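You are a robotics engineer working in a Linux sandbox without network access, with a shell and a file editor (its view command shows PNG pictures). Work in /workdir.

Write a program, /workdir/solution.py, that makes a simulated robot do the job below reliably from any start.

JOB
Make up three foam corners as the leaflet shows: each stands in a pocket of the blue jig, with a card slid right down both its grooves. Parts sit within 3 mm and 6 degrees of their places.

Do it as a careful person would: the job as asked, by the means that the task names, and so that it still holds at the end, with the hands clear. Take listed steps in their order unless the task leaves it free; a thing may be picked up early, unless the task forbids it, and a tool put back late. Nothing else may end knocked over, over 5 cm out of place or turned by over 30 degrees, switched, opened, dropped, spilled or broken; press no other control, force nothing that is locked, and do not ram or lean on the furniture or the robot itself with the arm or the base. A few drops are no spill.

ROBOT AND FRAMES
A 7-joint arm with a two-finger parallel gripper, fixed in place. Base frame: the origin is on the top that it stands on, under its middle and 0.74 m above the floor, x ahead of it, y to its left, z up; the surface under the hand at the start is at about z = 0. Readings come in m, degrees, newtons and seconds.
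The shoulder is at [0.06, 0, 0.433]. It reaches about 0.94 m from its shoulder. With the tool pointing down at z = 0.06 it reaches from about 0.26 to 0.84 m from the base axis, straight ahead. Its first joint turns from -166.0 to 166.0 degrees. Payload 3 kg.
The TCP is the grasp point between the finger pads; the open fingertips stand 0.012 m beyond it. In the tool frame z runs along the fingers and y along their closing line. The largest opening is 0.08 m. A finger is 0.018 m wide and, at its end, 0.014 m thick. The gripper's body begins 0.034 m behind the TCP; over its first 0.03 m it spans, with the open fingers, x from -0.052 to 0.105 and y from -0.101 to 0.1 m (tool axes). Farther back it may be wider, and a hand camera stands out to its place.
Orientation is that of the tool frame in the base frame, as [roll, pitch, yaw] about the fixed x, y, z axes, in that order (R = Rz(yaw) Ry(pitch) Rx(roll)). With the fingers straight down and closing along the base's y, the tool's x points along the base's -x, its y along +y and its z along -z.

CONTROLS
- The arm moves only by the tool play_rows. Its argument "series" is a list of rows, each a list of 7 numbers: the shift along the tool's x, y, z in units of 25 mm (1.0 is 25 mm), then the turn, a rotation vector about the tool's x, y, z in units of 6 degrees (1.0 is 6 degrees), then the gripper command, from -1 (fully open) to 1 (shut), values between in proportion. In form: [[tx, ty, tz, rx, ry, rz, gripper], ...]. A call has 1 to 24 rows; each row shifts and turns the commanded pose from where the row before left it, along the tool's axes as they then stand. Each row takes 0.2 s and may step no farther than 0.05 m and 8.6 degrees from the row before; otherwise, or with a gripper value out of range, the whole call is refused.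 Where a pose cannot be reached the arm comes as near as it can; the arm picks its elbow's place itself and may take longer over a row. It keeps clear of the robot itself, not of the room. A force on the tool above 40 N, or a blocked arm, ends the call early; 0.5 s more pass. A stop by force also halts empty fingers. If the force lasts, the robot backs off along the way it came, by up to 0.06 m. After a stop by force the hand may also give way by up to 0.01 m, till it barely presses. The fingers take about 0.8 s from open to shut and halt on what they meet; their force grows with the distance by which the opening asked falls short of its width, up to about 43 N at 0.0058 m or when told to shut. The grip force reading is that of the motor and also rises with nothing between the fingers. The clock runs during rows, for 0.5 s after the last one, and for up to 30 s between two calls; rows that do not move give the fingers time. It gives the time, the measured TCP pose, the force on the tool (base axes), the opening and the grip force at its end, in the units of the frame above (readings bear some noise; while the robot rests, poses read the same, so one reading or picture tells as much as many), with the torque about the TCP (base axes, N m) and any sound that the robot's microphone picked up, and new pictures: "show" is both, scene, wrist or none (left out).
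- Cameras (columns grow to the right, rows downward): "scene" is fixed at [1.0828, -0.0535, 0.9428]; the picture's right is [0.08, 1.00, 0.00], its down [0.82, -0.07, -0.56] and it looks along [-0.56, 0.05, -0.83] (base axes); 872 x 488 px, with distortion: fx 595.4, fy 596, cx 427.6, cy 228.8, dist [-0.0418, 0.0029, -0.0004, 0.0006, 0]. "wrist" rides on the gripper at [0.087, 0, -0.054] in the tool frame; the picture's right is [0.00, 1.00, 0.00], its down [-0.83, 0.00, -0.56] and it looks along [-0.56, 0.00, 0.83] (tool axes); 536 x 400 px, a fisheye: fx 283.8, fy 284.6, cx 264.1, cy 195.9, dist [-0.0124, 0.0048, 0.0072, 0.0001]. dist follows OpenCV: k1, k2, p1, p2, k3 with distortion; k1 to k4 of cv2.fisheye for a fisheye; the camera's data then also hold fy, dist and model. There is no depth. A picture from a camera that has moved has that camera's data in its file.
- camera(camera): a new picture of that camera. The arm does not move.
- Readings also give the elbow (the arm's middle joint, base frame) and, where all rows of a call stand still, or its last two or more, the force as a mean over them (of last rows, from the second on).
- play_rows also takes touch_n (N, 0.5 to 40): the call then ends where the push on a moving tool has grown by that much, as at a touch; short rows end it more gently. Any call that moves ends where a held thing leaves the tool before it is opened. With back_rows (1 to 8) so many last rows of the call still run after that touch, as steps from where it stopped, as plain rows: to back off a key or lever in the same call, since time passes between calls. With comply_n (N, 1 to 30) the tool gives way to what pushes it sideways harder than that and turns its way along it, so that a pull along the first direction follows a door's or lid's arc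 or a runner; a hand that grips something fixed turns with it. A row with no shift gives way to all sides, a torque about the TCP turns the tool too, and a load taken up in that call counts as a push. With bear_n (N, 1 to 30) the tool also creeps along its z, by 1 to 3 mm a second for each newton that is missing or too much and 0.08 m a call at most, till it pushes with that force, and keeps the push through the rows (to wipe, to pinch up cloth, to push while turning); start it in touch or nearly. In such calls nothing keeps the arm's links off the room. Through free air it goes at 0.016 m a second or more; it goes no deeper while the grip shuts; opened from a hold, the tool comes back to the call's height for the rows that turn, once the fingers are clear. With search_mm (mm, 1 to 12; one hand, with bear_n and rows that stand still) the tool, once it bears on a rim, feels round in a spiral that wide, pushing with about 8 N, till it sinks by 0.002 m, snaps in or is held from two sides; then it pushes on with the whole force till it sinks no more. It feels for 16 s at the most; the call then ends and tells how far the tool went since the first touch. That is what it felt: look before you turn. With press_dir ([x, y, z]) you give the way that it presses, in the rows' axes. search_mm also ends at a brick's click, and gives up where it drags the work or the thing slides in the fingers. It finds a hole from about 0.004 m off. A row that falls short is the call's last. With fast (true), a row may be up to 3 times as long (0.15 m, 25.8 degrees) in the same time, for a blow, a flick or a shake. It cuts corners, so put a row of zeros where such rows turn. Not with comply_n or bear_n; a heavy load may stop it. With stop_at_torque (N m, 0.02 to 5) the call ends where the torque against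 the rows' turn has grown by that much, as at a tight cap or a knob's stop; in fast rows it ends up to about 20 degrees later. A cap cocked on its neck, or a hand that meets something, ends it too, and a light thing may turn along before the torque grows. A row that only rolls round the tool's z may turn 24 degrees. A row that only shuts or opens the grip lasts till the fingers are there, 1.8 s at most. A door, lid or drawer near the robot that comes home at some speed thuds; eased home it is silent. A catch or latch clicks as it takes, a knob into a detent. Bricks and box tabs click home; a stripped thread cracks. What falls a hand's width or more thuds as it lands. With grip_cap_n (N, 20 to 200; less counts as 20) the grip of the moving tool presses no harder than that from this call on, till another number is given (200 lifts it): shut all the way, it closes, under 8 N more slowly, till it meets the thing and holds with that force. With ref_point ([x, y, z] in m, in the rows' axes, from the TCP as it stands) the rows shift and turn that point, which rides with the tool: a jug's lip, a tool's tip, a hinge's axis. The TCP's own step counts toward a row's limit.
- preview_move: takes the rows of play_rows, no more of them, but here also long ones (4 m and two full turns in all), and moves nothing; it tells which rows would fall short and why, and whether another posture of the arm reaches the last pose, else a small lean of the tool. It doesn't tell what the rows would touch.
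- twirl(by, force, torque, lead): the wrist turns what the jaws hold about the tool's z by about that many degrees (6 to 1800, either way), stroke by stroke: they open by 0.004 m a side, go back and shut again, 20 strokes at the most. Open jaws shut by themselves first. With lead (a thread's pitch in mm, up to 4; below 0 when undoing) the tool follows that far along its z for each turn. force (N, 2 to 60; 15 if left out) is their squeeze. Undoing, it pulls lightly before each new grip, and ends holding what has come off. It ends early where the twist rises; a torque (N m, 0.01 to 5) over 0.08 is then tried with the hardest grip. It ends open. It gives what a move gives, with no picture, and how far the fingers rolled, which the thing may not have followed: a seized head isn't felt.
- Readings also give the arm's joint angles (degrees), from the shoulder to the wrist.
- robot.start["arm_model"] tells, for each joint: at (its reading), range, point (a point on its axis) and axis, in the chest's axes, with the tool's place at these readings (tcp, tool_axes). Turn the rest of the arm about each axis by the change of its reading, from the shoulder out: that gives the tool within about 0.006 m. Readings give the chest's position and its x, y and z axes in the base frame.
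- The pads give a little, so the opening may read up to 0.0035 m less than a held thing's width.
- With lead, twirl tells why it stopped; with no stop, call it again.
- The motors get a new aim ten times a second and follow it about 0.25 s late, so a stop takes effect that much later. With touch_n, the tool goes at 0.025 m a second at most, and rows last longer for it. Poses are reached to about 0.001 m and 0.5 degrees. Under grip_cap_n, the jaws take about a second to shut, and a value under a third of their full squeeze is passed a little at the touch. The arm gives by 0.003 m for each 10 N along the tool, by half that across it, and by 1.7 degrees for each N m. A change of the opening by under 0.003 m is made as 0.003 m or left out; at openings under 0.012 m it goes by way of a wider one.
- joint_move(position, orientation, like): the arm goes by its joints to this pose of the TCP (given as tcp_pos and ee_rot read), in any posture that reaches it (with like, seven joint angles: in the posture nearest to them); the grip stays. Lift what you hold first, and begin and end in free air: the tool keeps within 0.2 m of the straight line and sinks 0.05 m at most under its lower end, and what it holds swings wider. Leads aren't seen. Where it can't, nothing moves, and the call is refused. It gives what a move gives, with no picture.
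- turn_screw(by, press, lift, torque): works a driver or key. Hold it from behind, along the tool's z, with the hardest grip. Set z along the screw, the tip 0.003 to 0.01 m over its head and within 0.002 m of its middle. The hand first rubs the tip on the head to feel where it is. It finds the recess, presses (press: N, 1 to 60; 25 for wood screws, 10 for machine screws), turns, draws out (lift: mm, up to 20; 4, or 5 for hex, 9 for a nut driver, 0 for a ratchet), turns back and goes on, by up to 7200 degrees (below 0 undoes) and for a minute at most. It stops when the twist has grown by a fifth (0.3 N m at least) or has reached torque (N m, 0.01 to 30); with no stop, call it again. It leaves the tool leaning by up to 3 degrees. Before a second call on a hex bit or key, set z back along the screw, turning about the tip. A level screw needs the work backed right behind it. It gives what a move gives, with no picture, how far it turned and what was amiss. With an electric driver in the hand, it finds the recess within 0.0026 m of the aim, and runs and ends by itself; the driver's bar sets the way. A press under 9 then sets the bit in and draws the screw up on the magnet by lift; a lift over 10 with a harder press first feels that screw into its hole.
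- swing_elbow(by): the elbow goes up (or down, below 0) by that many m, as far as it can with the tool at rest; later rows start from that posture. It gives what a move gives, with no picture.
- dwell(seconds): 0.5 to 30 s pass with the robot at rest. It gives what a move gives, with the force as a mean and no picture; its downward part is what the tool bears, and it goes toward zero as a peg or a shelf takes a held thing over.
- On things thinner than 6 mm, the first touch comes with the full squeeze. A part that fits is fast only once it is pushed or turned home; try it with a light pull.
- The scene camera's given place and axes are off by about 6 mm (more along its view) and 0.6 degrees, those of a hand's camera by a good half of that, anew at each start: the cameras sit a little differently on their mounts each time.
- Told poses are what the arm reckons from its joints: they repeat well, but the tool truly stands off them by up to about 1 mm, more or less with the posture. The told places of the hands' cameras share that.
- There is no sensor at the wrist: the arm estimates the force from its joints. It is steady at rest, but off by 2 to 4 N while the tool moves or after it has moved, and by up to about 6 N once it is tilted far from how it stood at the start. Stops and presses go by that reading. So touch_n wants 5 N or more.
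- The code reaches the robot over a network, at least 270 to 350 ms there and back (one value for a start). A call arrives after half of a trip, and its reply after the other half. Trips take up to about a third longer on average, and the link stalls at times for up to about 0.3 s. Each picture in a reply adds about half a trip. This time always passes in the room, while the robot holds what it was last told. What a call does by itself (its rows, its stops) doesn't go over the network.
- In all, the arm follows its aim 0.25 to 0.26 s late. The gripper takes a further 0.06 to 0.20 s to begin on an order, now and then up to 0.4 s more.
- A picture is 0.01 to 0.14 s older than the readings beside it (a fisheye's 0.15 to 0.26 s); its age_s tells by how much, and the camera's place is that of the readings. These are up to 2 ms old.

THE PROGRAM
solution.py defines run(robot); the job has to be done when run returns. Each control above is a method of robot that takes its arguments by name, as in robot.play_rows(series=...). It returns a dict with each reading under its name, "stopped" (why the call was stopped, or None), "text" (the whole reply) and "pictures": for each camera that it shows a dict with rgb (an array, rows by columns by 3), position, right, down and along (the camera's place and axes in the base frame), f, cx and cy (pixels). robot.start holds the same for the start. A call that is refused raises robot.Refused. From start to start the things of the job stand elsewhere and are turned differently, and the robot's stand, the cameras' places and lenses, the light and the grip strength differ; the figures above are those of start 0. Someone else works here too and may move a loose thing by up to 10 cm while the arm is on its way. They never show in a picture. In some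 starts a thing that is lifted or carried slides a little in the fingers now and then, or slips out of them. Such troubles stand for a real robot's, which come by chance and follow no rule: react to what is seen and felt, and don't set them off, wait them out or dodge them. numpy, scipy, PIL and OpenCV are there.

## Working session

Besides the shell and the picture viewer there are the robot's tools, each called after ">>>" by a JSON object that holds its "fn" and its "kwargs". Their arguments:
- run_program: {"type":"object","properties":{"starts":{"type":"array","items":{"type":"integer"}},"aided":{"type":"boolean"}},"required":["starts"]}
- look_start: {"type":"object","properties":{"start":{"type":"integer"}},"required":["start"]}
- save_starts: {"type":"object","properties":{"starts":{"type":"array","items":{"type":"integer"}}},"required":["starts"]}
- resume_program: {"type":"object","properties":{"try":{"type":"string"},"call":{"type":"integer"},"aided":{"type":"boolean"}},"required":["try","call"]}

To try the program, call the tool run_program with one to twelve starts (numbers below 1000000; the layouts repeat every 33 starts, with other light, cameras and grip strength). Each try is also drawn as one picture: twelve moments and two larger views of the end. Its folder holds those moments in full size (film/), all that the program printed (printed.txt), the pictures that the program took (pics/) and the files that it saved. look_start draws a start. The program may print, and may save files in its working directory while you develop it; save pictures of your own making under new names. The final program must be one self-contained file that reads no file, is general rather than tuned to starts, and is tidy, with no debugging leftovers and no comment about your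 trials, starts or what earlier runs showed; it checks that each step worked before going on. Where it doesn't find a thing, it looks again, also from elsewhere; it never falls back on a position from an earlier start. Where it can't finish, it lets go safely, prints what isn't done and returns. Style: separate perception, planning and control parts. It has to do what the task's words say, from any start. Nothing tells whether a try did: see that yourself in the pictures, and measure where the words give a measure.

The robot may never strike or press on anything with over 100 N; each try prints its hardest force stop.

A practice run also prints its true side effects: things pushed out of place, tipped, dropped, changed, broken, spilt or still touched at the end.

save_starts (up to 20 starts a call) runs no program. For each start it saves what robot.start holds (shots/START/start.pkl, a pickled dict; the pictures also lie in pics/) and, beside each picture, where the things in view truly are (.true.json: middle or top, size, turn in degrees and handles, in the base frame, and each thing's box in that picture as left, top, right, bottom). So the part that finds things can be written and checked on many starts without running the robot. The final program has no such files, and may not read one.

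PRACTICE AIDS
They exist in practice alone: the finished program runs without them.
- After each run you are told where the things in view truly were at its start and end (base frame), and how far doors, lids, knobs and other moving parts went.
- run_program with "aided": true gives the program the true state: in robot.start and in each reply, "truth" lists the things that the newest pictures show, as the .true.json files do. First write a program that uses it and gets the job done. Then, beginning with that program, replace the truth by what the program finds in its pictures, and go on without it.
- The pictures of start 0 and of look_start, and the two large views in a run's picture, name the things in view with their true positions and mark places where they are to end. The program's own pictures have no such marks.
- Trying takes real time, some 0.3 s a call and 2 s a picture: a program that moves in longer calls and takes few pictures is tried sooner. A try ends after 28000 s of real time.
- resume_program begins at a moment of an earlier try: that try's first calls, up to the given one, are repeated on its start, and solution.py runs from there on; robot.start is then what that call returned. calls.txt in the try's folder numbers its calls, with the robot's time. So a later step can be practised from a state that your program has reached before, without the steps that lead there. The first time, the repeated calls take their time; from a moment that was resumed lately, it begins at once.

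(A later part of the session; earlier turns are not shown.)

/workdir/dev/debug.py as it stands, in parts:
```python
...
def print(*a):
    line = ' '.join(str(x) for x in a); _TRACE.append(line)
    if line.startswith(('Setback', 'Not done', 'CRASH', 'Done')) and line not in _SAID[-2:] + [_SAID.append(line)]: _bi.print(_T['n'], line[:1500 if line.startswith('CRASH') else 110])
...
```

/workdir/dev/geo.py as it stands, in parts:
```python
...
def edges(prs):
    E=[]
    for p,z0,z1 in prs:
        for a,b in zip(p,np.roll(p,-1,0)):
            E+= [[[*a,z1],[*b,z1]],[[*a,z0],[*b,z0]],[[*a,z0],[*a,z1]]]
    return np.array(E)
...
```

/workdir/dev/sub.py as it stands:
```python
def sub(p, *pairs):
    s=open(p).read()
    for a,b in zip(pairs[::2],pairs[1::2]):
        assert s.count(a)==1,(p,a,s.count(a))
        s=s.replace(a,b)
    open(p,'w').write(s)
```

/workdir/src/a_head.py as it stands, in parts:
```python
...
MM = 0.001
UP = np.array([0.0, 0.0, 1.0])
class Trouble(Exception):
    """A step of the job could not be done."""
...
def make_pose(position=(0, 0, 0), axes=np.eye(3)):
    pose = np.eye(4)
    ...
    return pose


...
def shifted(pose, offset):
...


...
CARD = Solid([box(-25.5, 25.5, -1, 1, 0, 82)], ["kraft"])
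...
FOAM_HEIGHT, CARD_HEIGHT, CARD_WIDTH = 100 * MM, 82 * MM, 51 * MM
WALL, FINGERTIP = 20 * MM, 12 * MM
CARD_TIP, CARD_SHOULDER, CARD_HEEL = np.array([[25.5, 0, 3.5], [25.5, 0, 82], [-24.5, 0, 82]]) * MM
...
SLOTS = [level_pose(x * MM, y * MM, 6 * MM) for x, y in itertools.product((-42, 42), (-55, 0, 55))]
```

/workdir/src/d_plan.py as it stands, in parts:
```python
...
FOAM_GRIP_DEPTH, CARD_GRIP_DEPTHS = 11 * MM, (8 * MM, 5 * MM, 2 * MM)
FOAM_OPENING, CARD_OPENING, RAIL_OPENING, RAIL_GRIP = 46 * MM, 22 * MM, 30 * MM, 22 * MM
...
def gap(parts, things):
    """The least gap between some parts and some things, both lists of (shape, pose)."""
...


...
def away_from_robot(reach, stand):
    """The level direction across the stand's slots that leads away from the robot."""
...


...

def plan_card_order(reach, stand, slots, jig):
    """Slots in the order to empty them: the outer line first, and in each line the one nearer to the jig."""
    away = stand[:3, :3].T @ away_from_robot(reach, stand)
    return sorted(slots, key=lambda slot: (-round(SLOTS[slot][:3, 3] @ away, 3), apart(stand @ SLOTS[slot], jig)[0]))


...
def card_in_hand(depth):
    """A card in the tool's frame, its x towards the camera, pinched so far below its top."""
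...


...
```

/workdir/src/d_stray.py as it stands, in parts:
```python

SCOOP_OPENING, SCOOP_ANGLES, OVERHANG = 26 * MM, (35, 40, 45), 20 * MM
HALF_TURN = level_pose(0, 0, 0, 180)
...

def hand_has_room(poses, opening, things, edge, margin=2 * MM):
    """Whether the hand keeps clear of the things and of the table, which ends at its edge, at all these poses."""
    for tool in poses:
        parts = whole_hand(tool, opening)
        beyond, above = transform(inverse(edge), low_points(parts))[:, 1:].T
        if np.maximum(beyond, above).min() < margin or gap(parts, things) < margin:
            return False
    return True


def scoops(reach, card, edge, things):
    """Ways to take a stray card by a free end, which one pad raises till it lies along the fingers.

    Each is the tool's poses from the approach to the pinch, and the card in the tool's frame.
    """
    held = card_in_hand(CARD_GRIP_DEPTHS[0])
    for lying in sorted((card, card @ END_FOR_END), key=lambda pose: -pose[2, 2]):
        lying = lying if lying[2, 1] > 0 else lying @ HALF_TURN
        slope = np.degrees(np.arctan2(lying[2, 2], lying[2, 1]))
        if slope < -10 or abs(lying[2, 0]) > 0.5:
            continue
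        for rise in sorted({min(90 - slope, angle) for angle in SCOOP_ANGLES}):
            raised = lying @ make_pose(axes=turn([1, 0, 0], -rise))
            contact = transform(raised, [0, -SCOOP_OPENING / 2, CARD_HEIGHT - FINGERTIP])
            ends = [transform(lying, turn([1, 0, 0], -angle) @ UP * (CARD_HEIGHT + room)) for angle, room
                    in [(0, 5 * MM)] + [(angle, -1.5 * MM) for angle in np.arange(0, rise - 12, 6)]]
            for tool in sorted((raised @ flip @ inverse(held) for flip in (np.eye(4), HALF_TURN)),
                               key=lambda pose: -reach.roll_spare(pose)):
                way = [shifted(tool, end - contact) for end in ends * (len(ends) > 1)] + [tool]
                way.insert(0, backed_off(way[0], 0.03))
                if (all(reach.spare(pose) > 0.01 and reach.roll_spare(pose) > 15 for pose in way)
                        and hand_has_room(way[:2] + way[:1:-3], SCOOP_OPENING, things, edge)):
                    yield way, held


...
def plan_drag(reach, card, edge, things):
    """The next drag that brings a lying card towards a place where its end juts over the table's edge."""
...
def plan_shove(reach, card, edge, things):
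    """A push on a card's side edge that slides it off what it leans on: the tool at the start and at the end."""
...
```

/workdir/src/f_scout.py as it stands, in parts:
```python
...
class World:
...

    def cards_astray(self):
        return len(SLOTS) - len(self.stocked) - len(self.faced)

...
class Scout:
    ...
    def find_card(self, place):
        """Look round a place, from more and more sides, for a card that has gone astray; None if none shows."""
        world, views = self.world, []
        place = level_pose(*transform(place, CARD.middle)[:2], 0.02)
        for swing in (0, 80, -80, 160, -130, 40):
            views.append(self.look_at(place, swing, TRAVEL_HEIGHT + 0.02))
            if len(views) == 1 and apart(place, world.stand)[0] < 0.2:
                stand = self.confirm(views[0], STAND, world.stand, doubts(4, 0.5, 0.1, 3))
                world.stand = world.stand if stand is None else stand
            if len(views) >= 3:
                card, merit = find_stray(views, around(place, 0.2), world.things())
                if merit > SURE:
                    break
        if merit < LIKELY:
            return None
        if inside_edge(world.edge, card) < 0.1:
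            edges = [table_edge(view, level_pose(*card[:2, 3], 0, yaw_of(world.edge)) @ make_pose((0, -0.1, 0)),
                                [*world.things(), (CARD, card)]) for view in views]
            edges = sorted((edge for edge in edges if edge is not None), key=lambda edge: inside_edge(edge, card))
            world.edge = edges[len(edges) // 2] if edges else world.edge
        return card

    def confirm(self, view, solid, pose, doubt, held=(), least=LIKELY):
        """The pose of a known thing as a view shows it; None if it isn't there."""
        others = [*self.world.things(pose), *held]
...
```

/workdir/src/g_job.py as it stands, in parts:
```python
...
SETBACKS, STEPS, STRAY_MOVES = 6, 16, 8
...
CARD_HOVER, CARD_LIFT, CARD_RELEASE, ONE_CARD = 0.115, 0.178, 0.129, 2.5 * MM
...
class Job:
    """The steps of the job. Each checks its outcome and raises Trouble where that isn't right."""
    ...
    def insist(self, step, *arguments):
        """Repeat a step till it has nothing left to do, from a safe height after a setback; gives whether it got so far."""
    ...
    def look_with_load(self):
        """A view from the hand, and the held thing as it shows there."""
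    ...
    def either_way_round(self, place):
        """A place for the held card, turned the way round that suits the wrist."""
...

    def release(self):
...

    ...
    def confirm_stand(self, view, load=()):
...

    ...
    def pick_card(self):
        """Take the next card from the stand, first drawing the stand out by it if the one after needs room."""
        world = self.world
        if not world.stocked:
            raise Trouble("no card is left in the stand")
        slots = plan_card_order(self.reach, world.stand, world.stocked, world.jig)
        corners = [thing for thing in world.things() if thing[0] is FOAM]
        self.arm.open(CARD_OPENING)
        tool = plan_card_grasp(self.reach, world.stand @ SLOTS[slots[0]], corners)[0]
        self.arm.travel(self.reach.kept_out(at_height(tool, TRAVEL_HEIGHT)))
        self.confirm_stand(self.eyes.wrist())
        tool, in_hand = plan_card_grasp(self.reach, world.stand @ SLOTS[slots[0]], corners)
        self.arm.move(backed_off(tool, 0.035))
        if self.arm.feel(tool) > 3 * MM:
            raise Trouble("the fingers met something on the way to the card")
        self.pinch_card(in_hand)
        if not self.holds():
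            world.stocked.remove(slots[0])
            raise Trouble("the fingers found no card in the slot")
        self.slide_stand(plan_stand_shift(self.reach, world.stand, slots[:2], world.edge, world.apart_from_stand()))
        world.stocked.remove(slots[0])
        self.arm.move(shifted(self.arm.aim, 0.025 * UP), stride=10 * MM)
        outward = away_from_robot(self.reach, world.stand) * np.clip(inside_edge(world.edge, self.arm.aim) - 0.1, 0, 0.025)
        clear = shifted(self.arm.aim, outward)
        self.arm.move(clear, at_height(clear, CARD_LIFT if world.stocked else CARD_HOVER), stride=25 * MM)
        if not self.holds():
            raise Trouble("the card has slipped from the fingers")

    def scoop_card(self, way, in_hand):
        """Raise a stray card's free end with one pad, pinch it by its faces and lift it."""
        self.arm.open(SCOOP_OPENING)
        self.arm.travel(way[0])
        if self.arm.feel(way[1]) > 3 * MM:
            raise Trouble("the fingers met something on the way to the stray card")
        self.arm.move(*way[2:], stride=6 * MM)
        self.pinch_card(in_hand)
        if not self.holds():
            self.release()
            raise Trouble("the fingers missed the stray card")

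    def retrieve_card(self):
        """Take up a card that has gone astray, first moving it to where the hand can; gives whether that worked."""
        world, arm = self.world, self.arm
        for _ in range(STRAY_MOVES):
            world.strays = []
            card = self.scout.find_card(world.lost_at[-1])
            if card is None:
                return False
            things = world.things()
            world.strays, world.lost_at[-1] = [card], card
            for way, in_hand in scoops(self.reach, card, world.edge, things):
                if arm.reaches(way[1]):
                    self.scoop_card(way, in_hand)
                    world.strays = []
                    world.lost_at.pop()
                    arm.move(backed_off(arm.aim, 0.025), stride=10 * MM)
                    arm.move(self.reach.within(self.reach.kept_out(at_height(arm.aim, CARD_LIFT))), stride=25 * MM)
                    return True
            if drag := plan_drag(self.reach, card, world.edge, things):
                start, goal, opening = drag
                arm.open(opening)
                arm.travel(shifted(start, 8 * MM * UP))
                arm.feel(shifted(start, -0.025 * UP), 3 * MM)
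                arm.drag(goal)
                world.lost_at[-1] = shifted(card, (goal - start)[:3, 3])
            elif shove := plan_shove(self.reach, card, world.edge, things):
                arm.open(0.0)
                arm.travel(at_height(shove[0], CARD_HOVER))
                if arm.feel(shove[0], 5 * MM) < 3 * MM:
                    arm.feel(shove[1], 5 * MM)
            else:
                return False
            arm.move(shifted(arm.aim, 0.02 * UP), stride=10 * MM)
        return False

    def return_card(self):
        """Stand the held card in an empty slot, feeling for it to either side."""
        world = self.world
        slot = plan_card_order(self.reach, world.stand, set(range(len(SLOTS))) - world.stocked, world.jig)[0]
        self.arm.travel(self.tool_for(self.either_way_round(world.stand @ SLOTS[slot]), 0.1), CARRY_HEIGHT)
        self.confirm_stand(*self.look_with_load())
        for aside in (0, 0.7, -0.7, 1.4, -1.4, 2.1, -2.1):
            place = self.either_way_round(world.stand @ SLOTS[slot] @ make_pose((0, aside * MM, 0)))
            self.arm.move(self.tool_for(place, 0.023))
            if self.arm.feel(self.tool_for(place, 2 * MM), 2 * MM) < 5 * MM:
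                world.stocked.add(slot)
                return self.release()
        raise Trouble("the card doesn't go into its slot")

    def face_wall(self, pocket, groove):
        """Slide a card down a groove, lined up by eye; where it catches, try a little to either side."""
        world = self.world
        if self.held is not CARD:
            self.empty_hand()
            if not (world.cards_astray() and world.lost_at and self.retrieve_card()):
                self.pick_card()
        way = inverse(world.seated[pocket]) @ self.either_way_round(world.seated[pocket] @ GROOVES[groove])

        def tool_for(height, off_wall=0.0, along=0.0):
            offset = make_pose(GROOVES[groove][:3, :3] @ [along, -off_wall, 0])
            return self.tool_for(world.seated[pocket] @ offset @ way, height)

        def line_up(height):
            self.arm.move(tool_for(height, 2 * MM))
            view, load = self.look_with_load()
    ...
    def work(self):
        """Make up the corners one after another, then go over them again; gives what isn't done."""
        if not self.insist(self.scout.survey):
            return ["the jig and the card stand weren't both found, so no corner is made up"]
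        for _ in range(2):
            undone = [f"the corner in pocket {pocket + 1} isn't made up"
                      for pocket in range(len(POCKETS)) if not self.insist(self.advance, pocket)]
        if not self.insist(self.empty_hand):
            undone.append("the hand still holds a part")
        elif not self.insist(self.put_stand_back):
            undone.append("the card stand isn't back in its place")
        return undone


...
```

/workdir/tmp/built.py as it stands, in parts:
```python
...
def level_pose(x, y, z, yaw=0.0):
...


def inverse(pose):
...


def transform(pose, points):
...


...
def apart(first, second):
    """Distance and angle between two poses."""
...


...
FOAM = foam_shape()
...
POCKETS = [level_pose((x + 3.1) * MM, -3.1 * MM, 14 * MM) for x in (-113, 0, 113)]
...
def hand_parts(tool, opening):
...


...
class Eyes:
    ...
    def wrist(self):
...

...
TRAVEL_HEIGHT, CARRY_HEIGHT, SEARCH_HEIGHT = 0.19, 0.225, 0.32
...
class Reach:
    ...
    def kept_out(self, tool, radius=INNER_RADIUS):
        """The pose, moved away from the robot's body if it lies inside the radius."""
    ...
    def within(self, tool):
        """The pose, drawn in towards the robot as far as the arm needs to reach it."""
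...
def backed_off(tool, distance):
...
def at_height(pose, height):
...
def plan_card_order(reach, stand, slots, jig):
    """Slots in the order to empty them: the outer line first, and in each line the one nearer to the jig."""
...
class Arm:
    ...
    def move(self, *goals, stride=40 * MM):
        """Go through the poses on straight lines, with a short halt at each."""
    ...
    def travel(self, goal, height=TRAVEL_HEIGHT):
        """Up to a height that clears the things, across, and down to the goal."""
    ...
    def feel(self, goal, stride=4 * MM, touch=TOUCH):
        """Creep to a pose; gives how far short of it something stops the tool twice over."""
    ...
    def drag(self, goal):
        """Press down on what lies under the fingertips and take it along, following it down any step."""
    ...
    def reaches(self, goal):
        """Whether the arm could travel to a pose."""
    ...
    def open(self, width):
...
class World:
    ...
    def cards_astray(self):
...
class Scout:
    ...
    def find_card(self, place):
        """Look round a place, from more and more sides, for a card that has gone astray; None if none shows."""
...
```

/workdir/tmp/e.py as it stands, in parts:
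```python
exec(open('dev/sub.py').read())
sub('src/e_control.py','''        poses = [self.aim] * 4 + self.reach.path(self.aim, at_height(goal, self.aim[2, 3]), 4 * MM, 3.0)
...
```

View /workdir/start0/pics/000_scene.png

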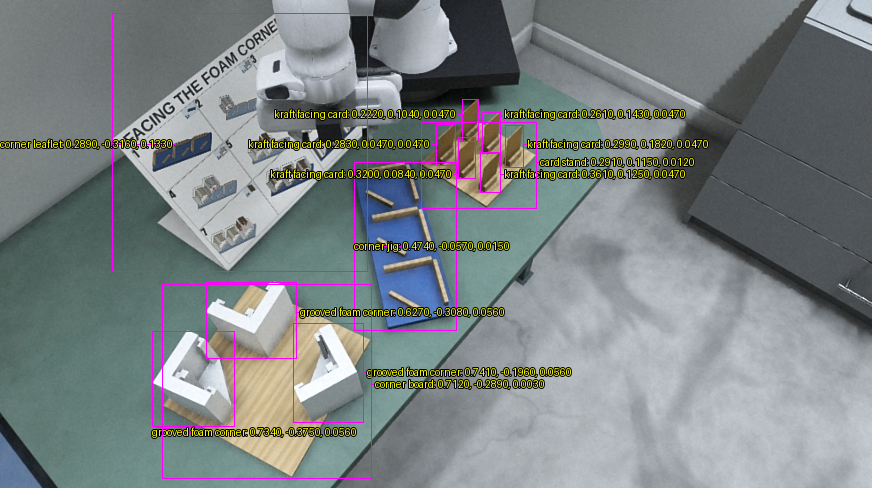

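```bash
cd /workdir; grep -H "DROP" runs/*/trace.txt | cut -c1-120; for f in $(grep -l "left the tool" runs/*/trace.txt); do echo $f; grep -B3 "left the tool" $f | grep -E "^[0-9]" | cut -c1-110; done | head -70
```

```text
runs/019_start14/trace.txt:Setback DROP card [209. 335. 225.]
runs/019_start15/trace.txt:Setback DROP card [138. 396. 178.]
runs/019_start8/trace.txt:Setback DROP card [489. 187. 105.]
runs/015_start4/trace.txt
126 273s feel<grip_card<pick_card n9 p[ 34.6 385.9  79.5] r[179.9, 0.1, 1.4] w21.7 F[2.1, -2.1, -0.8] q[ 83  2
127 275s pinch<take<grip_card n2 p[ 34.7 385.7  79.6] r[179.9, 0.1, 1.3] w1.5 F[2.1, -2.2, -0.5] q[ 83  29   2
128 276s move<pick_card<face_wall n3 p[ 34.7 386.4 103.9] r[179.9, 0.0, 1.3] w1.5 F[0.8, -1.3, -2.4] q[ 78  24
129 278s move<pick_card<face_wall n4 p[ 33.  405.7 178.2] r[179.8, 0.1, 1.3] w0.0 F[0.9, -0.6, -1.9] q[ 60  11
runs/019_start14/trace.txt
66 146s move<pick_card<face_wall n4 p[ 87.  349.6 178.7] r[180.0, 0.1, 0.5] w1.5 F[-1.2, -1.0, -0.1] q[ 118   
67 147s move<travel<face_wall n2 p[ 87.7 358.7 225.2] r[180.0, 0.1, 0.6] w1.5 F[-1.2, -1.4, -0.4] q[116  -7 -3
68 148s travel<face_wall<advance n0 p[ 87.7 358.8 225. ] r[-179.9, 0.1, 0.5] w1.5 F[-1.3, -1.2, -0.5] q[116  -
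69 150s move<travel<face_wall n13 p[208.8 335.  225.3] r[179.9, 0.3, -11.2] w0.0 F[-1.3, -1.0, 0.2] q[109  -7 
77 168s picture<wrist<new n1 p[143.9 349.9 219.3] r[-179.8, -4.2, 176.0] w0.0 F[-0.8, -1.2, -0.2] q[ 98  -5 -2
runs/019_start15/trace.txt
111 224s feel<grip_at_slot<pick_card n9 p[134.2 376.   79.9] r[179.9, 0.2, 0.6] w22.4 F[2.0, -0.6, 0.2] q[ 69 
112 226s pinch<take<grip_at_slot n2 p[134.3 376.1  80. ] r[179.9, 0.2, 0.6] w1.5 F[2.0, -0.6, 0.1] q[ 69  29  
113 227s move<pick_card<face_wall n3 p[134.3 375.9 104.8] r[179.9, 0.2, 0.6] w1.5 F[0.4, -1.1, -0.7] q[ 63  24
114 229s move<pick_card<face_wall n4 p[138.  395.7 178.3] r[179.9, 0.2, 0.6] w0.0 F[1.7, 0.4, -0.8] q[ 45  11 
123 248s picture<wrist<new n1 p[ 70.3 383.9 220.4] r[180.0, -4.0, -171.2] w0.0 F[2.2, 0.5, -1.2] q[ 42  -2  48
runs/019_start8/trace.txt
243 478s move<grip_at_slot<pick_card n2 p[489.2 187.7 115.1] r[-180.0, 0.0, -39.9] w22.6 F[0.6, -0.1, 0.1] q[ 
244 481s feel<grip_at_slot<pick_card n9 p[489.2 187.4  80. ] r[-180.0, 0.0, -40.0] w22.6 F[-0.7, -1.2, 0.0] q[
245 482s pinch<take<grip_at_slot n2 p[489.1 187.4  80.1] r[-180.0, 0.0, -39.9] w1.5 F[-0.4, -1.3, -0.1] q[  8 
246 484s move<pick_card<face_wall n3 p[489.2 187.3 105. ] r[-180.0, -0.1, -40.0] w0.0 F[0.3, -0.2, -1.1] q[  5
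254 503s move<travel<look_at n22 p[443.3 237.9 219.9] r[-179.9, -4.2, 133.1] w0.0 F[0.8, -0.8, -0.8] q[ 15   8
255 504s picture<wrist<new n1 p[443.3 237.7 219.8] r[-179.9, -4.2, 133.4] w0.0 F[0.8, -1.0, -0.7] q[ 15   8  1
```

```bash
cd /workdir; cat dev/sub.py; python3 - <<'EOF'
exec(open('dev/sub.py').read())
sub('src/d_stray.py',
"SCOOP_OPENING, SCOOP_ANGLES, OVERHANG = 26 * MM, (35, 40, 45), 20 * MM",
"SCOOP_OPENING, SCOOP_ANGLES, OVERHANG = 28 * MM, (30, 35, 40, 45), 28 * MM",
"[0, -SCOOP_OPENING / 2, CARD_HEIGHT - FINGERTIP]", "[0, -SCOOP_OPENING / 2, CARD_HEIGHT - MM]")
sub('src/g_job.py',
'''        """Stand the held card in an empty slot, feeling for it to either side."""
        world = self.world
        slot = plan_card_order(self.reach, world.stand, set(range(len(SLOTS))) - world.stocked, world.jig)[0]
        self.arm.travel(self.tool_for(self.either_way_round(world.stand @ SLOTS[slot]), 0.1), CARRY_HEIGHT)
        self.confirm_stand(*self.look_with_load())
        for aside in (0, 0.7, -0.7, 1.4, -1.4, 2.1, -2.1):
            place = self.either_way_round(world.stand @ SLOTS[slot] @ make_pose((0, aside * MM, 0)))
            self.arm.move(self.tool_for(place, 0.023))
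            if self.arm.feel(self.tool_for(place, 2 * MM), 2 * MM) < 5 * MM:
                world.stocked.add(slot)
                return self.release()
''',
'''        """Stand the held card in an empty slot. A touch on the slot's rail first tells how far the card juts out."""
        world = self.world
        slot = plan_card_order(self.reach, world.stand, world.empty_slots(), world.jig)[0]

        def tool_for(height, aside=0.0):
            return self.tool_for(self.either_way_round(world.stand @ SLOTS[slot] @ make_pose((0, aside, 0))), height)

        self.in_hand = self.as_pinched
        self.arm.travel(tool_for(0.11), CARRY_HEIGHT)
        self.confirm_stand(self.eyes.wrist(), [(CARD, self.arm.tool @ self.in_hand)])
        self.arm.move(tool_for(RAIL_HEIGHT + 0.022, 5 * MM))
        self.arm.feel(tool_for(RAIL_HEIGHT - 0.015, 5 * MM), 2 * MM)
        jut = (self.arm.tool - tool_for(RAIL_HEIGHT, 5 * MM))[2, 3]
        self.in_hand = self.as_pinched = self.as_pinched @ make_pose(-jut * UP)
        self.arm.move(tool_for(RAIL_HEIGHT + 5 * MM, 5 * MM))
        self.look_with_load()
        for aside in (0, 0.7, -0.7, 1.4, -1.4, 2.1, -2.1):
            self.arm.move(tool_for(RAIL_HEIGHT + 5 * MM, aside * MM))
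            if self.arm.feel(tool_for(2 * MM, aside * MM), 2 * MM) < 8 * MM:
                world.stocked.add(slot)
                return self.release()
''',
'''            if not (world.cards_astray() and world.lost_at and self.retrieve_card()):
                self.pick_card()
''','''            if world.cards_astray():
                self.restock()
            self.pick_card()
''',
'''    def retrieve_card(self):
        """Take up a card that has gone astray, first moving it to where the hand can; gives whether that worked."""
        world, arm = self.world, self.arm
        for _ in range(STRAY_MOVES):
            world.strays = []
            card = self.scout.find_card(world.lost_at[-1])
            if card is None:
                return False
            things = world.things()
            world.strays, world.lost_at[-1] = [card], card
            for way, in_hand in scoops(self.reach, card, world.edge, things):
                if arm.reaches(way[1]):
                    self.scoop_card(way, in_hand)
                    world.strays = []
                    world.lost_at.pop()
                    arm.move(backed_off(arm.aim, 0.025), stride=10 * MM)
                    arm.move(self.reach.within(self.reach.kept_out(at_height(arm.aim, CARD_LIFT))), stride=25 * MM)
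                    return True
            if drag := plan_drag(self.reach, card, world.edge, things):
                start, goal, opening = drag
                arm.open(opening)
                arm.travel(shifted(start, 8 * MM * UP))
                arm.feel(shifted(start, -0.025 * UP), 3 * MM)
                arm.drag(goal)
                world.lost_at[-1] = shifted(card, (goal - start)[:3, 3])
            elif shove := plan_shove(self.reach, card, world.edge, things):
                arm.open(0.0)
                arm.travel(at_height(shove[0], CARD_HOVER))
                if arm.feel(shove[0], 5 * MM) < 3 * MM:
                    arm.feel(shove[1], 5 * MM)
            else:
                return False
            arm.move(shifted(arm.aim, 0.02 * UP), stride=10 * MM)
        return False
''','''    def nudge_card(self, card):
        """Drag or shove a stray card towards where it can be taken; gives where it should lie then, or None."""
        arm, edge, things = self.arm, self.world.edge, self.world.things(card)
        if drag := plan_drag(self.reach, card, edge, things):
            start, goal, opening = drag
            arm.open(opening)
            arm.travel(shifted(start, 8 * MM * UP))
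            arm.feel(shifted(start, -0.025 * UP), 3 * MM)
            arm.drag(goal)
        elif shove := plan_shove(self.reach, card, edge, things):
            start, goal = shove
            arm.open(0.0)
            arm.travel(at_height(start, CARD_HOVER))
            if arm.feel(start, 5 * MM) < 3 * MM:
                arm.feel(goal, 5 * MM)
        else:
            return None
        arm.move(shifted(arm.aim, 0.02 * UP), stride=10 * MM)
        return shifted(card, (arm.aim - start)[:3, 3] * [1, 1, 0])

    def retrieve_card(self, place):
        """Bring a card that has gone astray near a place back to the stand; gives whether that worked."""
        world = self.world
        for _ in range(STRAY_MOVES):
            card = self.scout.find_card(place)
            if card is None:
                return False
            if slots := [slot for slot in world.empty_slots() if stands_at(card, world.stand @ SLOTS[slot])]:
                world.stocked.add(slots[0])
                world.strays.pop()
                return True
            for way, in_hand in scoops(self.reach, card, world.edge, world.things(card)):
                if self.arm.reaches(way[1]):
                    self.scoop_card(way, in_hand)
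                    self.return_card()
                    return True
            place = self.nudge_card(card)
            if place is None:
                return False
        return False

    def restock(self):
        """Retrieve a card from where one was lost; once the stand is empty, look for it everywhere else too."""
        world = self.world
        places = [*world.strays, *world.lost_at][::-1][:world.cards_astray()]
        for place in places + ([] if world.stocked else [world.stand, *world.seated.values()]):
            if self.retrieve_card(place):
                return
''',
'''            raise Trouble("the fingers missed the stray card")
''','''            raise Trouble("the fingers missed the stray card")
        self.world.strays.pop()
        self.arm.move(backed_off(self.arm.aim, 0.025), stride=10 * MM)
        self.arm.move(self.reach.within(self.reach.kept_out(at_height(self.arm.aim, CARD_LIFT))), stride=25 * MM)
''')
sub('src/a_head.py', "WALL, FINGERTIP = 20 * MM, 12 * MM", "WALL, FINGERTIP, RAIL_HEIGHT = 20 * MM, 12 * MM, 18 * MM")
EOF
```

```text
def sub(p, *pairs):
    s=open(p).read()
    for a,b in zip(pairs[::2],pairs[1::2]):
        assert s.count(a)==1,(p,a,s.count(a))
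        s=s.replace(a,b)
    open(p,'w').write(s)
```

```bash
cd /workdir; python3 - <<'EOF'
exec(open('dev/sub.py').read())
sub('src/g_job.py',
'''            place = self.nudge_card(card)
            if place is None:
                return False
        return False
''','''            place = self.nudge_card(card)
            if place is None:
                return False
            world.lost_at.append(place)
        return False
''',
'''        places = [*world.strays, *world.lost_at][::-1][:world.cards_astray()]
        for place in places + ([] if world.stocked else [world.stand, *world.seated.values()]):
            if self.retrieve_card(place):
                return
''','''        places = [*world.lost_at[::-1], world.stand, *world.seated.values()]
        for i, place in enumerate(places[:1] if world.stocked else places):
            if all(apart(place, other)[0] > 0.12 for other in places[:i]) and self.retrieve_card(place):
                return
''',
'''        slots = plan_card_order(self.reach, world.stand, world.stocked, world.jig)
        corners = [thing for thing in world.things() if thing[0] is FOAM]
''','''        slots = plan_card_order(self.reach, world.stand, world.stocked, world.jig, world.strays)
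        corners = [thing for thing in world.things() if thing[0] is FOAM]
''',
'''        slot = plan_card_order(self.reach, world.stand, world.empty_slots(), world.jig)[0]
''','''        slot = plan_card_order(self.reach, world.stand, world.empty_slots(), world.jig, world.strays)[0]
''',
'''        """Make up the corners one after another, then go over them again; gives what isn't done."""
        if not self.insist(self.scout.survey):
            return ["the jig and the card stand weren't both found, so no corner is made up"]
        for _ in range(2):
            undone = [f"the corner in pocket {pocket + 1} isn't made up"
                      for pocket in range(len(POCKETS)) if not self.insist(self.advance, pocket)]
        if not self.insist(self.empty_hand):
            undone.append("the hand still holds a part")
        elif not self.insist(self.put_stand_back):
            undone.append("the card stand isn't back in its place")
        return undone
''','''        """Make up the corners one after another and tidy up, then go over it all again; gives what isn't done."""
        if not self.insist(self.scout.survey):
            return ["the jig and the card stand weren't both found, so no corner is made up"]
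        for _ in range(2):
            undone = [f"the corner in pocket {pocket + 1} isn't made up"
                      for pocket in range(len(POCKETS)) if not self.insist(self.advance, pocket)]
            if not self.insist(self.empty_hand):
                undone.append("the hand still holds a part")
            elif not self.insist(self.put_stand_back):
                undone.append("the card stand isn't back in its place")
        return undone
''')
sub('src/d_plan.py',
'''def plan_card_order(reach, stand, slots, jig):
    """Slots in the order to empty them: the outer line first, and in each line the one nearer to the jig."""
    away = stand[:3, :3].T @ away_from_robot(reach, stand)
    return sorted(slots, key=lambda slot: (-round(SLOTS[slot][:3, 3] @ away, 3), apart(stand @ SLOTS[slot], jig)[0]))
''','''def plan_card_order(reach, stand, slots, jig, strays):
    """Slots in the order to use them: those clear of stray cards first, the outer line first, the jig's side first."""
    def rank(slot):
        card = stand @ SLOTS[slot]
        parts = [(CARD, card), *hand_parts(card @ inverse(card_in_hand(CARD_GRIP_DEPTHS[0])), CARD_OPENING)]
        return (gap(parts, [(CARD, stray) for stray in strays]) < MM, -round(SLOTS[slot][:3, 3] @ away, 3),
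                apart(card, jig)[0])

    away = stand[:3, :3].T @ away_from_robot(reach, stand)
    return sorted(slots, key=rank)
''')
sub('src/d_stray.py',
'''def hand_has_room(''','''def stands_at(card, place):
    """Whether a card stands at a place, whichever way round or up."""
    offset = transform(inverse(place), transform(card, CARD.middle)) - CARD.middle
    return np.all(np.abs(offset) < np.array([5, 2, 4]) * MM) and min(np.abs(np.diag(card.T @ place)[1:3])) > 0.99


def hand_has_room(''')
sub('src/f_scout.py',
'''    def cards_astray(self):''','''    def empty_slots(self):
        return set(range(len(SLOTS))) - self.stocked

    def cards_astray(self):''',
'''        place = level_pose(*transform(place, CARD.middle)[:2], 0.02)
''','''        place = level_pose(*transform(place, CARD.middle)[:2], 0.02)
        world.strays = [card for card in world.strays if apart(card, place)[0] > 0.25]
''',
'''            world.edge = edges[len(edges) // 2] if edges else world.edge
        return card
''','''            world.edge = edges[len(edges) // 2] if edges else world.edge
        world.strays.append(card)
        world.lost_at.append(card)
        return card
''')
EOF
grep -n "np.diag(card.T" src/d_stray.py
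cat > dev/inject.py <<'EOF'


# ---- fault injection: let go of what is carried
import zlib as _zl
_INJ = dict(kind='card', which=(1, 3, 5), rows=(1, 34))
class _Faulty:
    def __init__(s, r):
        s.r = r; s.start = r.start; s.Refused = r.Refused; s.count = 0; s.left = None
        s.rng = np.random.default_rng(_zl.crc32(r.start['pictures']['scene']['rgb'].tobytes()))
    def __getattr__(s, name): return getattr(s.r, name)
    def arm_(s):
        s.count += 1
        if s.count in _INJ['which']: s.left = int(s.rng.integers(*_INJ['rows']))
    def play_rows(s, series, **kw):
        if s.left is not None and series[0][6] < 0.99: s.left = None
        if s.left is None or 'show' in kw or 'touch_n' in kw: return s.r.play_rows(series=series, **kw)
        if s.left >= len(series): s.left -= len(series); return s.r.play_rows(series=series, **kw)
        k = s.left; s.left = None
        g = 0.75 if _INJ['kind'] == 'card' else 0.2
        rows = [list(r) for r in series[:k]] + [list(r[:6]) + [g] for r in series[k:k + 3]]
        rows = rows[:22] + [[0] * 6 + [g]] * 2
        s.r.play_rows(series=rows, **kw)
        rep = dict(s.r.play_rows(series=[[0] * 6 + [1.0]] * 2)); rep['stopped'] = 'the held thing left the tool (injected)'
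        return rep
_F = [None]
_slide = Job.slide_stand
def _slide2(s, offset):
    _slide(s, offset)
    if s.held is CARD and _INJ['kind'] == 'card' and not _F[0].retrying: _F[0].arm_()
    _F[0].retrying = False
Job.slide_stand = _slide2
_rs = Job.restock
def _restock(s):
    n = len(s.world.stocked); _rs(s); _F[0].retrying = len(s.world.stocked) > n
    print('Done restock', _F[0].retrying)
Job.restock = _restock
_gc = Job.grip_corner
def _gc2(s, *a):
    out = _gc(s, *a)
    if _INJ['kind'] == 'foam': _F[0].arm_()
    return out
Job.grip_corner = _gc2
_run2 = run
def run(robot):
    _F[0] = _Faulty(robot); _F[0].retrying = False; _run2(_F[0])
EOF
dev/build.sh
```

```text
11:    return np.all(np.abs(offset) < np.array([5, 2, 4]) * MM) and min(np.abs(np.diag(card.T @ place)[1:3])) > 0.99
2070 solution.py
```

>>> {"fn": "run_program", "kwargs": {"starts": [4,8,14,15,1,5], "aided": true}}

```text
start 4: the program ran to its end; ended at 1172 s after 524 calls; force stops 3, the hardest at 40 N; side effects: none; picture: runs/029_start4/film.png
truly, at the start (base frame, m): corner jig middle [0.402, 0.306, 0.015], turned -105.0 degrees; grooved foam corner middle [0.858, 0.231, 0.055], turned 144.0 degrees; kraft facing card middle [0.117, 0.344, 0.047], turned 180.0 degrees; kraft facing card middle [0.117, 0.285, 0.047], turned 180.0 degrees; grooved foam corner middle [0.631, 0.231, 0.056], turned -82.0 degrees; kraft facing card middle [0.117, 0.234, 0.047], turned 180.0 degrees; kraft facing card middle [0.033, 0.34, 0.047], turned 180.0 degrees; grooved foam corner middle [0.681, 0.361, 0.056], turned 99.0 degrees; kraft facing card middle [0.033, 0.285, 0.047], turned 180.0 degrees; kraft facing card middle [0.033, 0.23, 0.047], turned 180.0 degrees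; corner leaflet middle [0.399, 0.006, 0.133], turned -180.0 degrees; corner board middle [0.688, 0.297, 0.003], turned -174.0 degrees
truly, at the end (base frame, m): corner jig middle [0.402, 0.306, 0.015], turned -105.0 degrees; grooved foam corner middle [0.369, 0.195, 0.064], turned -105.0 degrees; kraft facing card middle [0.447, 0.398, 0.073], turned 75.0 degrees; kraft facing card middle [0.419, 0.286, 0.073], turned 75.0 degrees; grooved foam corner middle [0.426, 0.414, 0.064], turned -105.0 degrees; kraft facing card middle [0.389, 0.179, 0.073], turned 75.0 degrees; kraft facing card middle [0.422, 0.44, 0.073], turned 165.0 degrees; grooved foam corner middle [0.399, 0.303, 0.064], turned -105.0 degrees; kraft facing card middle [0.395, 0.328, 0.073], turned 165.0 degrees; kraft facing card middle [0.365, 0.221, 0.073], turned 164.0 degrees; corner leaflet middle [0.399, 0.006, 0.133], turned -180.0 degrees; card stand middle [0.074, 0.29, 0.012], turned 177.0 degrees; corner board middle [0.688, 0.297, 0.003], turned -174.0 degrees
122 Setback DROP card [218. 333. 225.]
122 Setback: stopped in row 6: the held thing left the tool; the commanded pose is now the measured one.
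131 Done stray v3 0.90 err [ 0.3  0.8 -0.2] -0 [([0.209, 0.379, 0.001], 153.0, 90)]
148 Done stray v3 0.89 err [-0.1  0.5  0.1] 0. [([0.212, 0.49, 0.001], 153.0, 90)]
179 Setback DROP card [118. 402. 178.]
179 Setback: stopped in row 5: the held thing left the tool; the commanded pose is now the measured one.
190 Done stray v3 0.85 err [-0.7 -0.  -0.4] -0 [([0.076, 0.37, 0.025], 124.0, 90)]
208 Done stray v3 0.88 err [0.1 0.  0.1] 17.9 [([0.074, 0.401, 0.02], 127.0, 75)]
227 Done stray v3 0.90 err [-0.7  0.4 -0. ] 2. [([0.076, 0.474, 0.001], 129.0, 90)]
244 Done stray v3 0.90 err [-0.4  0.7 -0.2] -0 [([0.079, 0.49, 0.001], -168.0, 90)]
277 Setback DROP card [178. 378. 224.]
277 Setback: stopped in row 7: the held thing left the tool; the commanded pose is now the measured one.
288 Done stray v3 0.85 err [-0.8  0.2  0.4] -8 [([0.164, 0.371, 0.006], 168.0, 92)]
305 Done stray v3 0.88 err [ 0.1  0.3 -0.2] -0 [([0.184, 0.448, 0.001], 168.0, 90)]
323 Done stray v3 0.89 err [-0.2  0.5 -0.3] -0 [([0.185, 0.453, 0.001], 168.0, 90)]
339 Done stray v3 0.91 err [ 0.1  0.9 -0.6] -1 [([0.185, 0.486, 0.001], 169.0, 90)]
524 Done: three corners are made up.

start 8: the program ran to its end; ended at 741 s after 343 calls; force stops 1, the hardest at 40 N; side effects: none; picture: runs/029_start8/film.png
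truly, at the start (base frame, m): corner jig middle [0.549, -0.054, 0.015], turned -134.0 degrees; grooved foam corner middle [0.759, -0.392, 0.056], turned 123.0 degrees; kraft facing card middle [0.438, 0.127, 0.047], turned 140.0 degrees; kraft facing card middle [0.401, 0.082, 0.047], turned 140.0 degrees; grooved foam corner middle [0.699, -0.282, 0.056], turned -149.0 degrees; kraft facing card middle [0.367, 0.043, 0.047], turned 140.0 degrees; kraft facing card middle [0.372, 0.178, 0.047], turned 140.0 degrees; grooved foam corner middle [0.882, -0.252, 0.057], turned -95.0 degrees; kraft facing card middle [0.337, 0.136, 0.047], turned 140.0 degrees; kraft facing card middle [0.301, 0.094, 0.047], turned 140.0 degrees; card stand middle [0.37, 0.11, 0.012], turned 140.0 degrees; corner leaflet middle [0.317, -0.32, 0.133], turned 127.0 degrees
truly, at the end (base frame, m): corner jig middle [0.549, -0.054, 0.015], turned -134.0 degrees; grooved foam corner middle [0.545, -0.055, 0.064], turned -134.0 degrees; kraft facing card middle [0.554, -0.079, 0.073], turned 46.0 degrees; kraft facing card middle [0.633, 0.002, 0.073], turned 46.0 degrees; grooved foam corner middle [0.623, 0.026, 0.064], turned -134.0 degrees; kraft facing card middle [0.475, -0.161, 0.073], turned 46.0 degrees; kraft facing card middle [0.631, 0.051, 0.073], turned 136.0 degrees; grooved foam corner middle [0.466, -0.137, 0.064], turned -134.0 degrees; kraft facing card middle [0.553, -0.031, 0.073], turned -44.0 degrees; kraft facing card middle [0.474, -0.112, 0.073], turned -45.0 degrees; corner leaflet middle [0.317, -0.32, 0.133], turned 127.0 degrees; card stand middle [0.368, 0.11, 0.012], turned 141.0 degrees
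51 Setback DROP card [453. 144. 225.]
51 Setback: stopped in row 3: the held thing left the tool; the commanded pose is now the measured one.
61 Done stray v3 0.78 err [-1.2  1.2  1.2] -5 [([0.394, 0.179, 0.027], 49.0, 90)]
93 Done stray v3 0.89 err [ 0.3 -0.2 -0.4] -1 [([0.421, 0.215, 0.006], 50.0, 90)]
148 Done stray v3 0.85 err [ 0.  -0.2 -0.2] -1 [([0.421, 0.215, 0.006], 50.0, 90)]
162 Done stray v3 0.92 err [-0.   0.8  0.3] 2. [([0.472, 0.262, 0.001], 51.0, 90)]
179 Done stray v3 0.91 err [-0.2 -0.1 -0.5] -0 [([0.489, 0.274, 0.001], 108.0, 90)]
343 Done: three corners are made up.

start 14: the program ran to its end; ended at 550 s after 243 calls; force stops 0; side effects: none; picture: runs/029_start14/film.png
truly, at the start (base frame, m): corner jig middle [0.429, 0.357, 0.015], turned 140.0 degrees; grooved foam corner middle [0.87, 0.263, 0.056], turned 119.0 degrees; kraft facing card middle [0.167, 0.394, 0.047], turned 180.0 degrees; kraft facing card middle [0.167, 0.335, 0.047], turned 180.0 degrees; grooved foam corner middle [0.682, 0.277, 0.056], turned -88.0 degrees; kraft facing card middle [0.167, 0.284, 0.047], turned 180.0 degrees; kraft facing card middle [0.083, 0.39, 0.047], turned 180.0 degrees; grooved foam corner middle [0.745, 0.401, 0.056], turned 93.0 degrees; kraft facing card middle [0.083, 0.335, 0.047], turned 180.0 degrees; kraft facing card middle [0.083, 0.28, 0.047], turned 180.0 degrees; card stand middle [0.125, 0.337, 0.012], turned 180.0 degrees; corner leaflet middle [0.426, 0.001, 0.133], turned -166.0 degrees
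truly, at the end (base frame, m): corner jig middle [0.429, 0.357, 0.015], turned 140.0 degrees; grooved foam corner middle [0.87, 0.263, 0.056], turned 119.0 degrees; kraft facing card middle [0.492, 0.278, 0.073], turned 140.0 degrees; kraft facing card middle [0.167, 0.335, 0.047], turned -180.0 degrees; grooved foam corner middle [0.515, 0.289, 0.064], turned 140.0 degrees; kraft facing card middle [0.167, 0.283, 0.047], turned -180.0 degrees; kraft facing card middle [0.54, 0.282, 0.073], turned 50.0 degrees; grooved foam corner middle [0.745, 0.401, 0.056], turned 93.0 degrees; kraft facing card middle [0.083, 0.335, 0.047], turned -180.0 degrees; kraft facing card middle [0.083, 0.28, 0.047], turned -180.0 degrees; corner board middle [0.745, 0.337, 0.003], turned 180.0 degrees
100 Setback: the corner isn't where it was.
243 Not done: the corner in pocket 2 isn't made up; the corner in pocket 3 isn't made up.

start 15: the program ran to its end; ended at 395 s after 194 calls; force stops 0; side effects: none; picture: runs/029_start15/film.png
truly, at the start (base frame, m): corner jig middle [0.422, 0.354, 0.015], turned -58.0 degrees; grooved foam corner middle [0.846, 0.27, 0.056], turned 177.0 degrees; kraft facing card middle [0.217, 0.394, 0.047], turned 180.0 degrees; kraft facing card middle [0.217, 0.335, 0.047], turned 180.0 degrees; grooved foam corner middle [0.721, 0.287, 0.056], turned -95.0 degrees; kraft facing card middle [0.217, 0.284, 0.047], turned 180.0 degrees; kraft facing card middle [0.133, 0.39, 0.047], turned 180.0 degrees; grooved foam corner middle [0.799, 0.402, 0.056], turned 86.0 degrees; kraft facing card middle [0.133, 0.335, 0.047], turned 180.0 degrees; kraft facing card middle [0.133, 0.28, 0.047], turned 180.0 degrees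; card stand middle [0.175, 0.337, 0.012], turned 180.0 degrees
truly, at the end (base frame, m): corner jig middle [0.422, 0.354, 0.015], turned -58.0 degrees; grooved foam corner middle [0.361, 0.445, 0.064], turned -58.0 degrees; kraft facing card middle [0.387, 0.449, 0.073], turned 122.0 degrees; kraft facing card middle [0.448, 0.351, 0.073], turned 120.0 degrees; grooved foam corner middle [0.712, 0.329, 0.051], turned -73.0 degrees; kraft facing card middle [0.217, 0.283, 0.047], turned -180.0 degrees; kraft facing card middle [0.339, 0.459, 0.073], turned 32.0 degrees; grooved foam corner middle [0.422, 0.349, 0.064], turned -59.0 degrees; kraft facing card middle [0.4, 0.364, 0.073], turned 31.0 degrees; kraft facing card middle [0.133, 0.28, 0.047], turned -180.0 degrees; card stand middle [0.175, 0.336, 0.012], turned -180.0 degrees
30 Setback DROP foam [589. 357. 225.]
30 Setback: stopped in row 5: the held thing left the tool; the commanded pose is now the measured one.
193 CRASH Traceback (most recent call last):
  File "solution.py", line 2068, in run
    try: _run(_Robot(robot))
         ~~~~^^^^^^^^^^^^^^^
  File "solution.py", line 1965, in run
    undone = job.work()
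  File "solution.py", line 1955, in work
    for pocket in range(len(POCKETS)) if not self.insist(self.advance, pocket)]
                                             ~~~~~~~~~~~^^^^^^^^^^^^^^^^^^^^^^
  File "solution.py", line 2049, in _insist
    return _ins(s, logged, *a)
  File "solution.py", line 1561, in insist
    if not step(*arguments):
           ~~~~^^^^^^^^^^^^
  File "solution.py", line 2044, in logged
    try: return step(*a)
                ~~~~^^^^
  File "solution.py", line 1929, in advance
    self.seat_corner(pocket)
    ~~~~~~~~~~~~~~~~^^^^^^^^
  File "solution.py", line 1672, in seat_corner
    self.pick_corner(world.seat(pocket))
    ~~~~~~~~~~~~~~~~^^^^^^^^^^^^^^^^^^^^
  File "solution.py", line 1642, in pick_corner
    for foam in self.scout.find_corners():
                ~~~~~~~~~~~~~~~~~~~~~~~^^
  File "solution.py", line 1470, in find_corners
    found, _ = self.seek(self.corners, sorted(world.loose, key=self.reach.radius), "a loose corner")
               ~~~~~~~~~^^^^^^^^^^^^^^^^^^^^^^^^^^^^^^^^^^^^^^^^^^^^^^^^^^^^^^^^^^^^^^^^^^^^^^^^^^^^
  File "solution.py", line 1396, in seek
    for hint in itertools.chain(hints, suggested):
                ~~~~~~~~~~~~~~~^^^^^^^^^^^^^^^^^^
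  File "solution.py", line 1394, in <genexpr>
    suggested = (pose for

start 1: the program ran to its end; ended at 535 s after 267 calls; force stops 0; side effects: none; picture: runs/029_start1/film.png
truly, at the start (base frame, m): corner jig middle [0.388, 0.298, 0.015], turned -55.0 degrees; grooved foam corner middle [0.742, 0.226, 0.056], turned -177.0 degrees; kraft facing card middle [0.117, 0.344, 0.047], turned 180.0 degrees; kraft facing card middle [0.117, 0.285, 0.047], turned 180.0 degrees; grooved foam corner middle [0.616, 0.23, 0.056], turned -89.0 degrees; kraft facing card middle [0.117, 0.234, 0.047], turned 180.0 degrees; kraft facing card middle [0.033, 0.34, 0.047], turned 180.0 degrees; grooved foam corner middle [0.701, 0.424, 0.055], turned 18.0 degrees; kraft facing card middle [0.033, 0.285, 0.047], turned 180.0 degrees; kraft facing card middle [0.033, 0.23, 0.047], turned 180.0 degrees; card stand middle [0.075, 0.287, 0.012], turned 180.0 degrees
truly, at the end (base frame, m): corner jig middle [0.388, 0.298, 0.015], turned -55.0 degrees; grooved foam corner middle [0.388, 0.294, 0.064], turned -55.0 degrees; kraft facing card middle [0.349, 0.392, 0.073], turned 125.0 degrees; kraft facing card middle [0.414, 0.299, 0.073], turned 125.0 degrees; grooved foam corner middle [0.324, 0.387, 0.064], turned -55.0 degrees; kraft facing card middle [0.478, 0.206, 0.073], turned 125.0 degrees; kraft facing card middle [0.302, 0.4, 0.073], turned 35.0 degrees; grooved foam corner middle [0.452, 0.2, 0.064], turned -55.0 degrees; kraft facing card middle [0.366, 0.307, 0.073], turned 35.0 degrees; kraft facing card middle [0.43, 0.213, 0.073], turned 35.0 degrees; corner leaflet middle [0.389, -0.03, 0.133], turned 173.0 degrees; corner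 board middle [0.68, 0.289, 0.003], turned 179.0 degrees
267 Done: three corners are made up.

start 5: the program ran to its end; ended at 530 s after 259 calls; force stops 0; side effects: none; picture: runs/029_start5/film.png
truly, at the start (base frame, m): corner jig middle [0.464, 0.358, 0.015], turned 157.0 degrees; grooved foam corner middle [0.858, 0.275, 0.056], turned -176.0 degrees; kraft facing card middle [0.217, 0.394, 0.047], turned 180.0 degrees; kraft facing card middle [0.217, 0.335, 0.047], turned 180.0 degrees; grooved foam corner middle [0.732, 0.277, 0.056], turned -88.0 degrees; kraft facing card middle [0.217, 0.284, 0.047], turned 180.0 degrees; kraft facing card middle [0.133, 0.39, 0.047], turned 180.0 degrees; grooved foam corner middle [0.778, 0.49, 0.054], turned 44.0 degrees; kraft facing card middle [0.133, 0.335, 0.047], turned 180.0 degrees; kraft facing card middle [0.133, 0.28, 0.047], turned 180.0 degrees; corner leaflet middle [0.489, 0.034, 0.133], turned -173.0 degrees
truly, at the end (base frame, m): corner jig middle [0.464, 0.358, 0.015], turned 158.0 degrees; grooved foam corner middle [0.462, 0.363, 0.064], turned 157.0 degrees; kraft facing card middle [0.547, 0.301, 0.073], turned 157.0 degrees; kraft facing card middle [0.443, 0.345, 0.073], turned 157.0 degrees; grooved foam corner middle [0.565, 0.319, 0.064], turned 158.0 degrees; kraft facing card middle [0.34, 0.388, 0.073], turned 158.0 degrees; kraft facing card middle [0.591, 0.32, 0.073], turned 68.0 degrees; grooved foam corner middle [0.358, 0.406, 0.064], turned 158.0 degrees; kraft facing card middle [0.488, 0.363, 0.073], turned 67.0 degrees; kraft facing card middle [0.385, 0.408, 0.073], turned 67.0 degrees; card stand middle [0.174, 0.335, 0.012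], turned -178.0 degrees
259 Done: three corners are made up.
```

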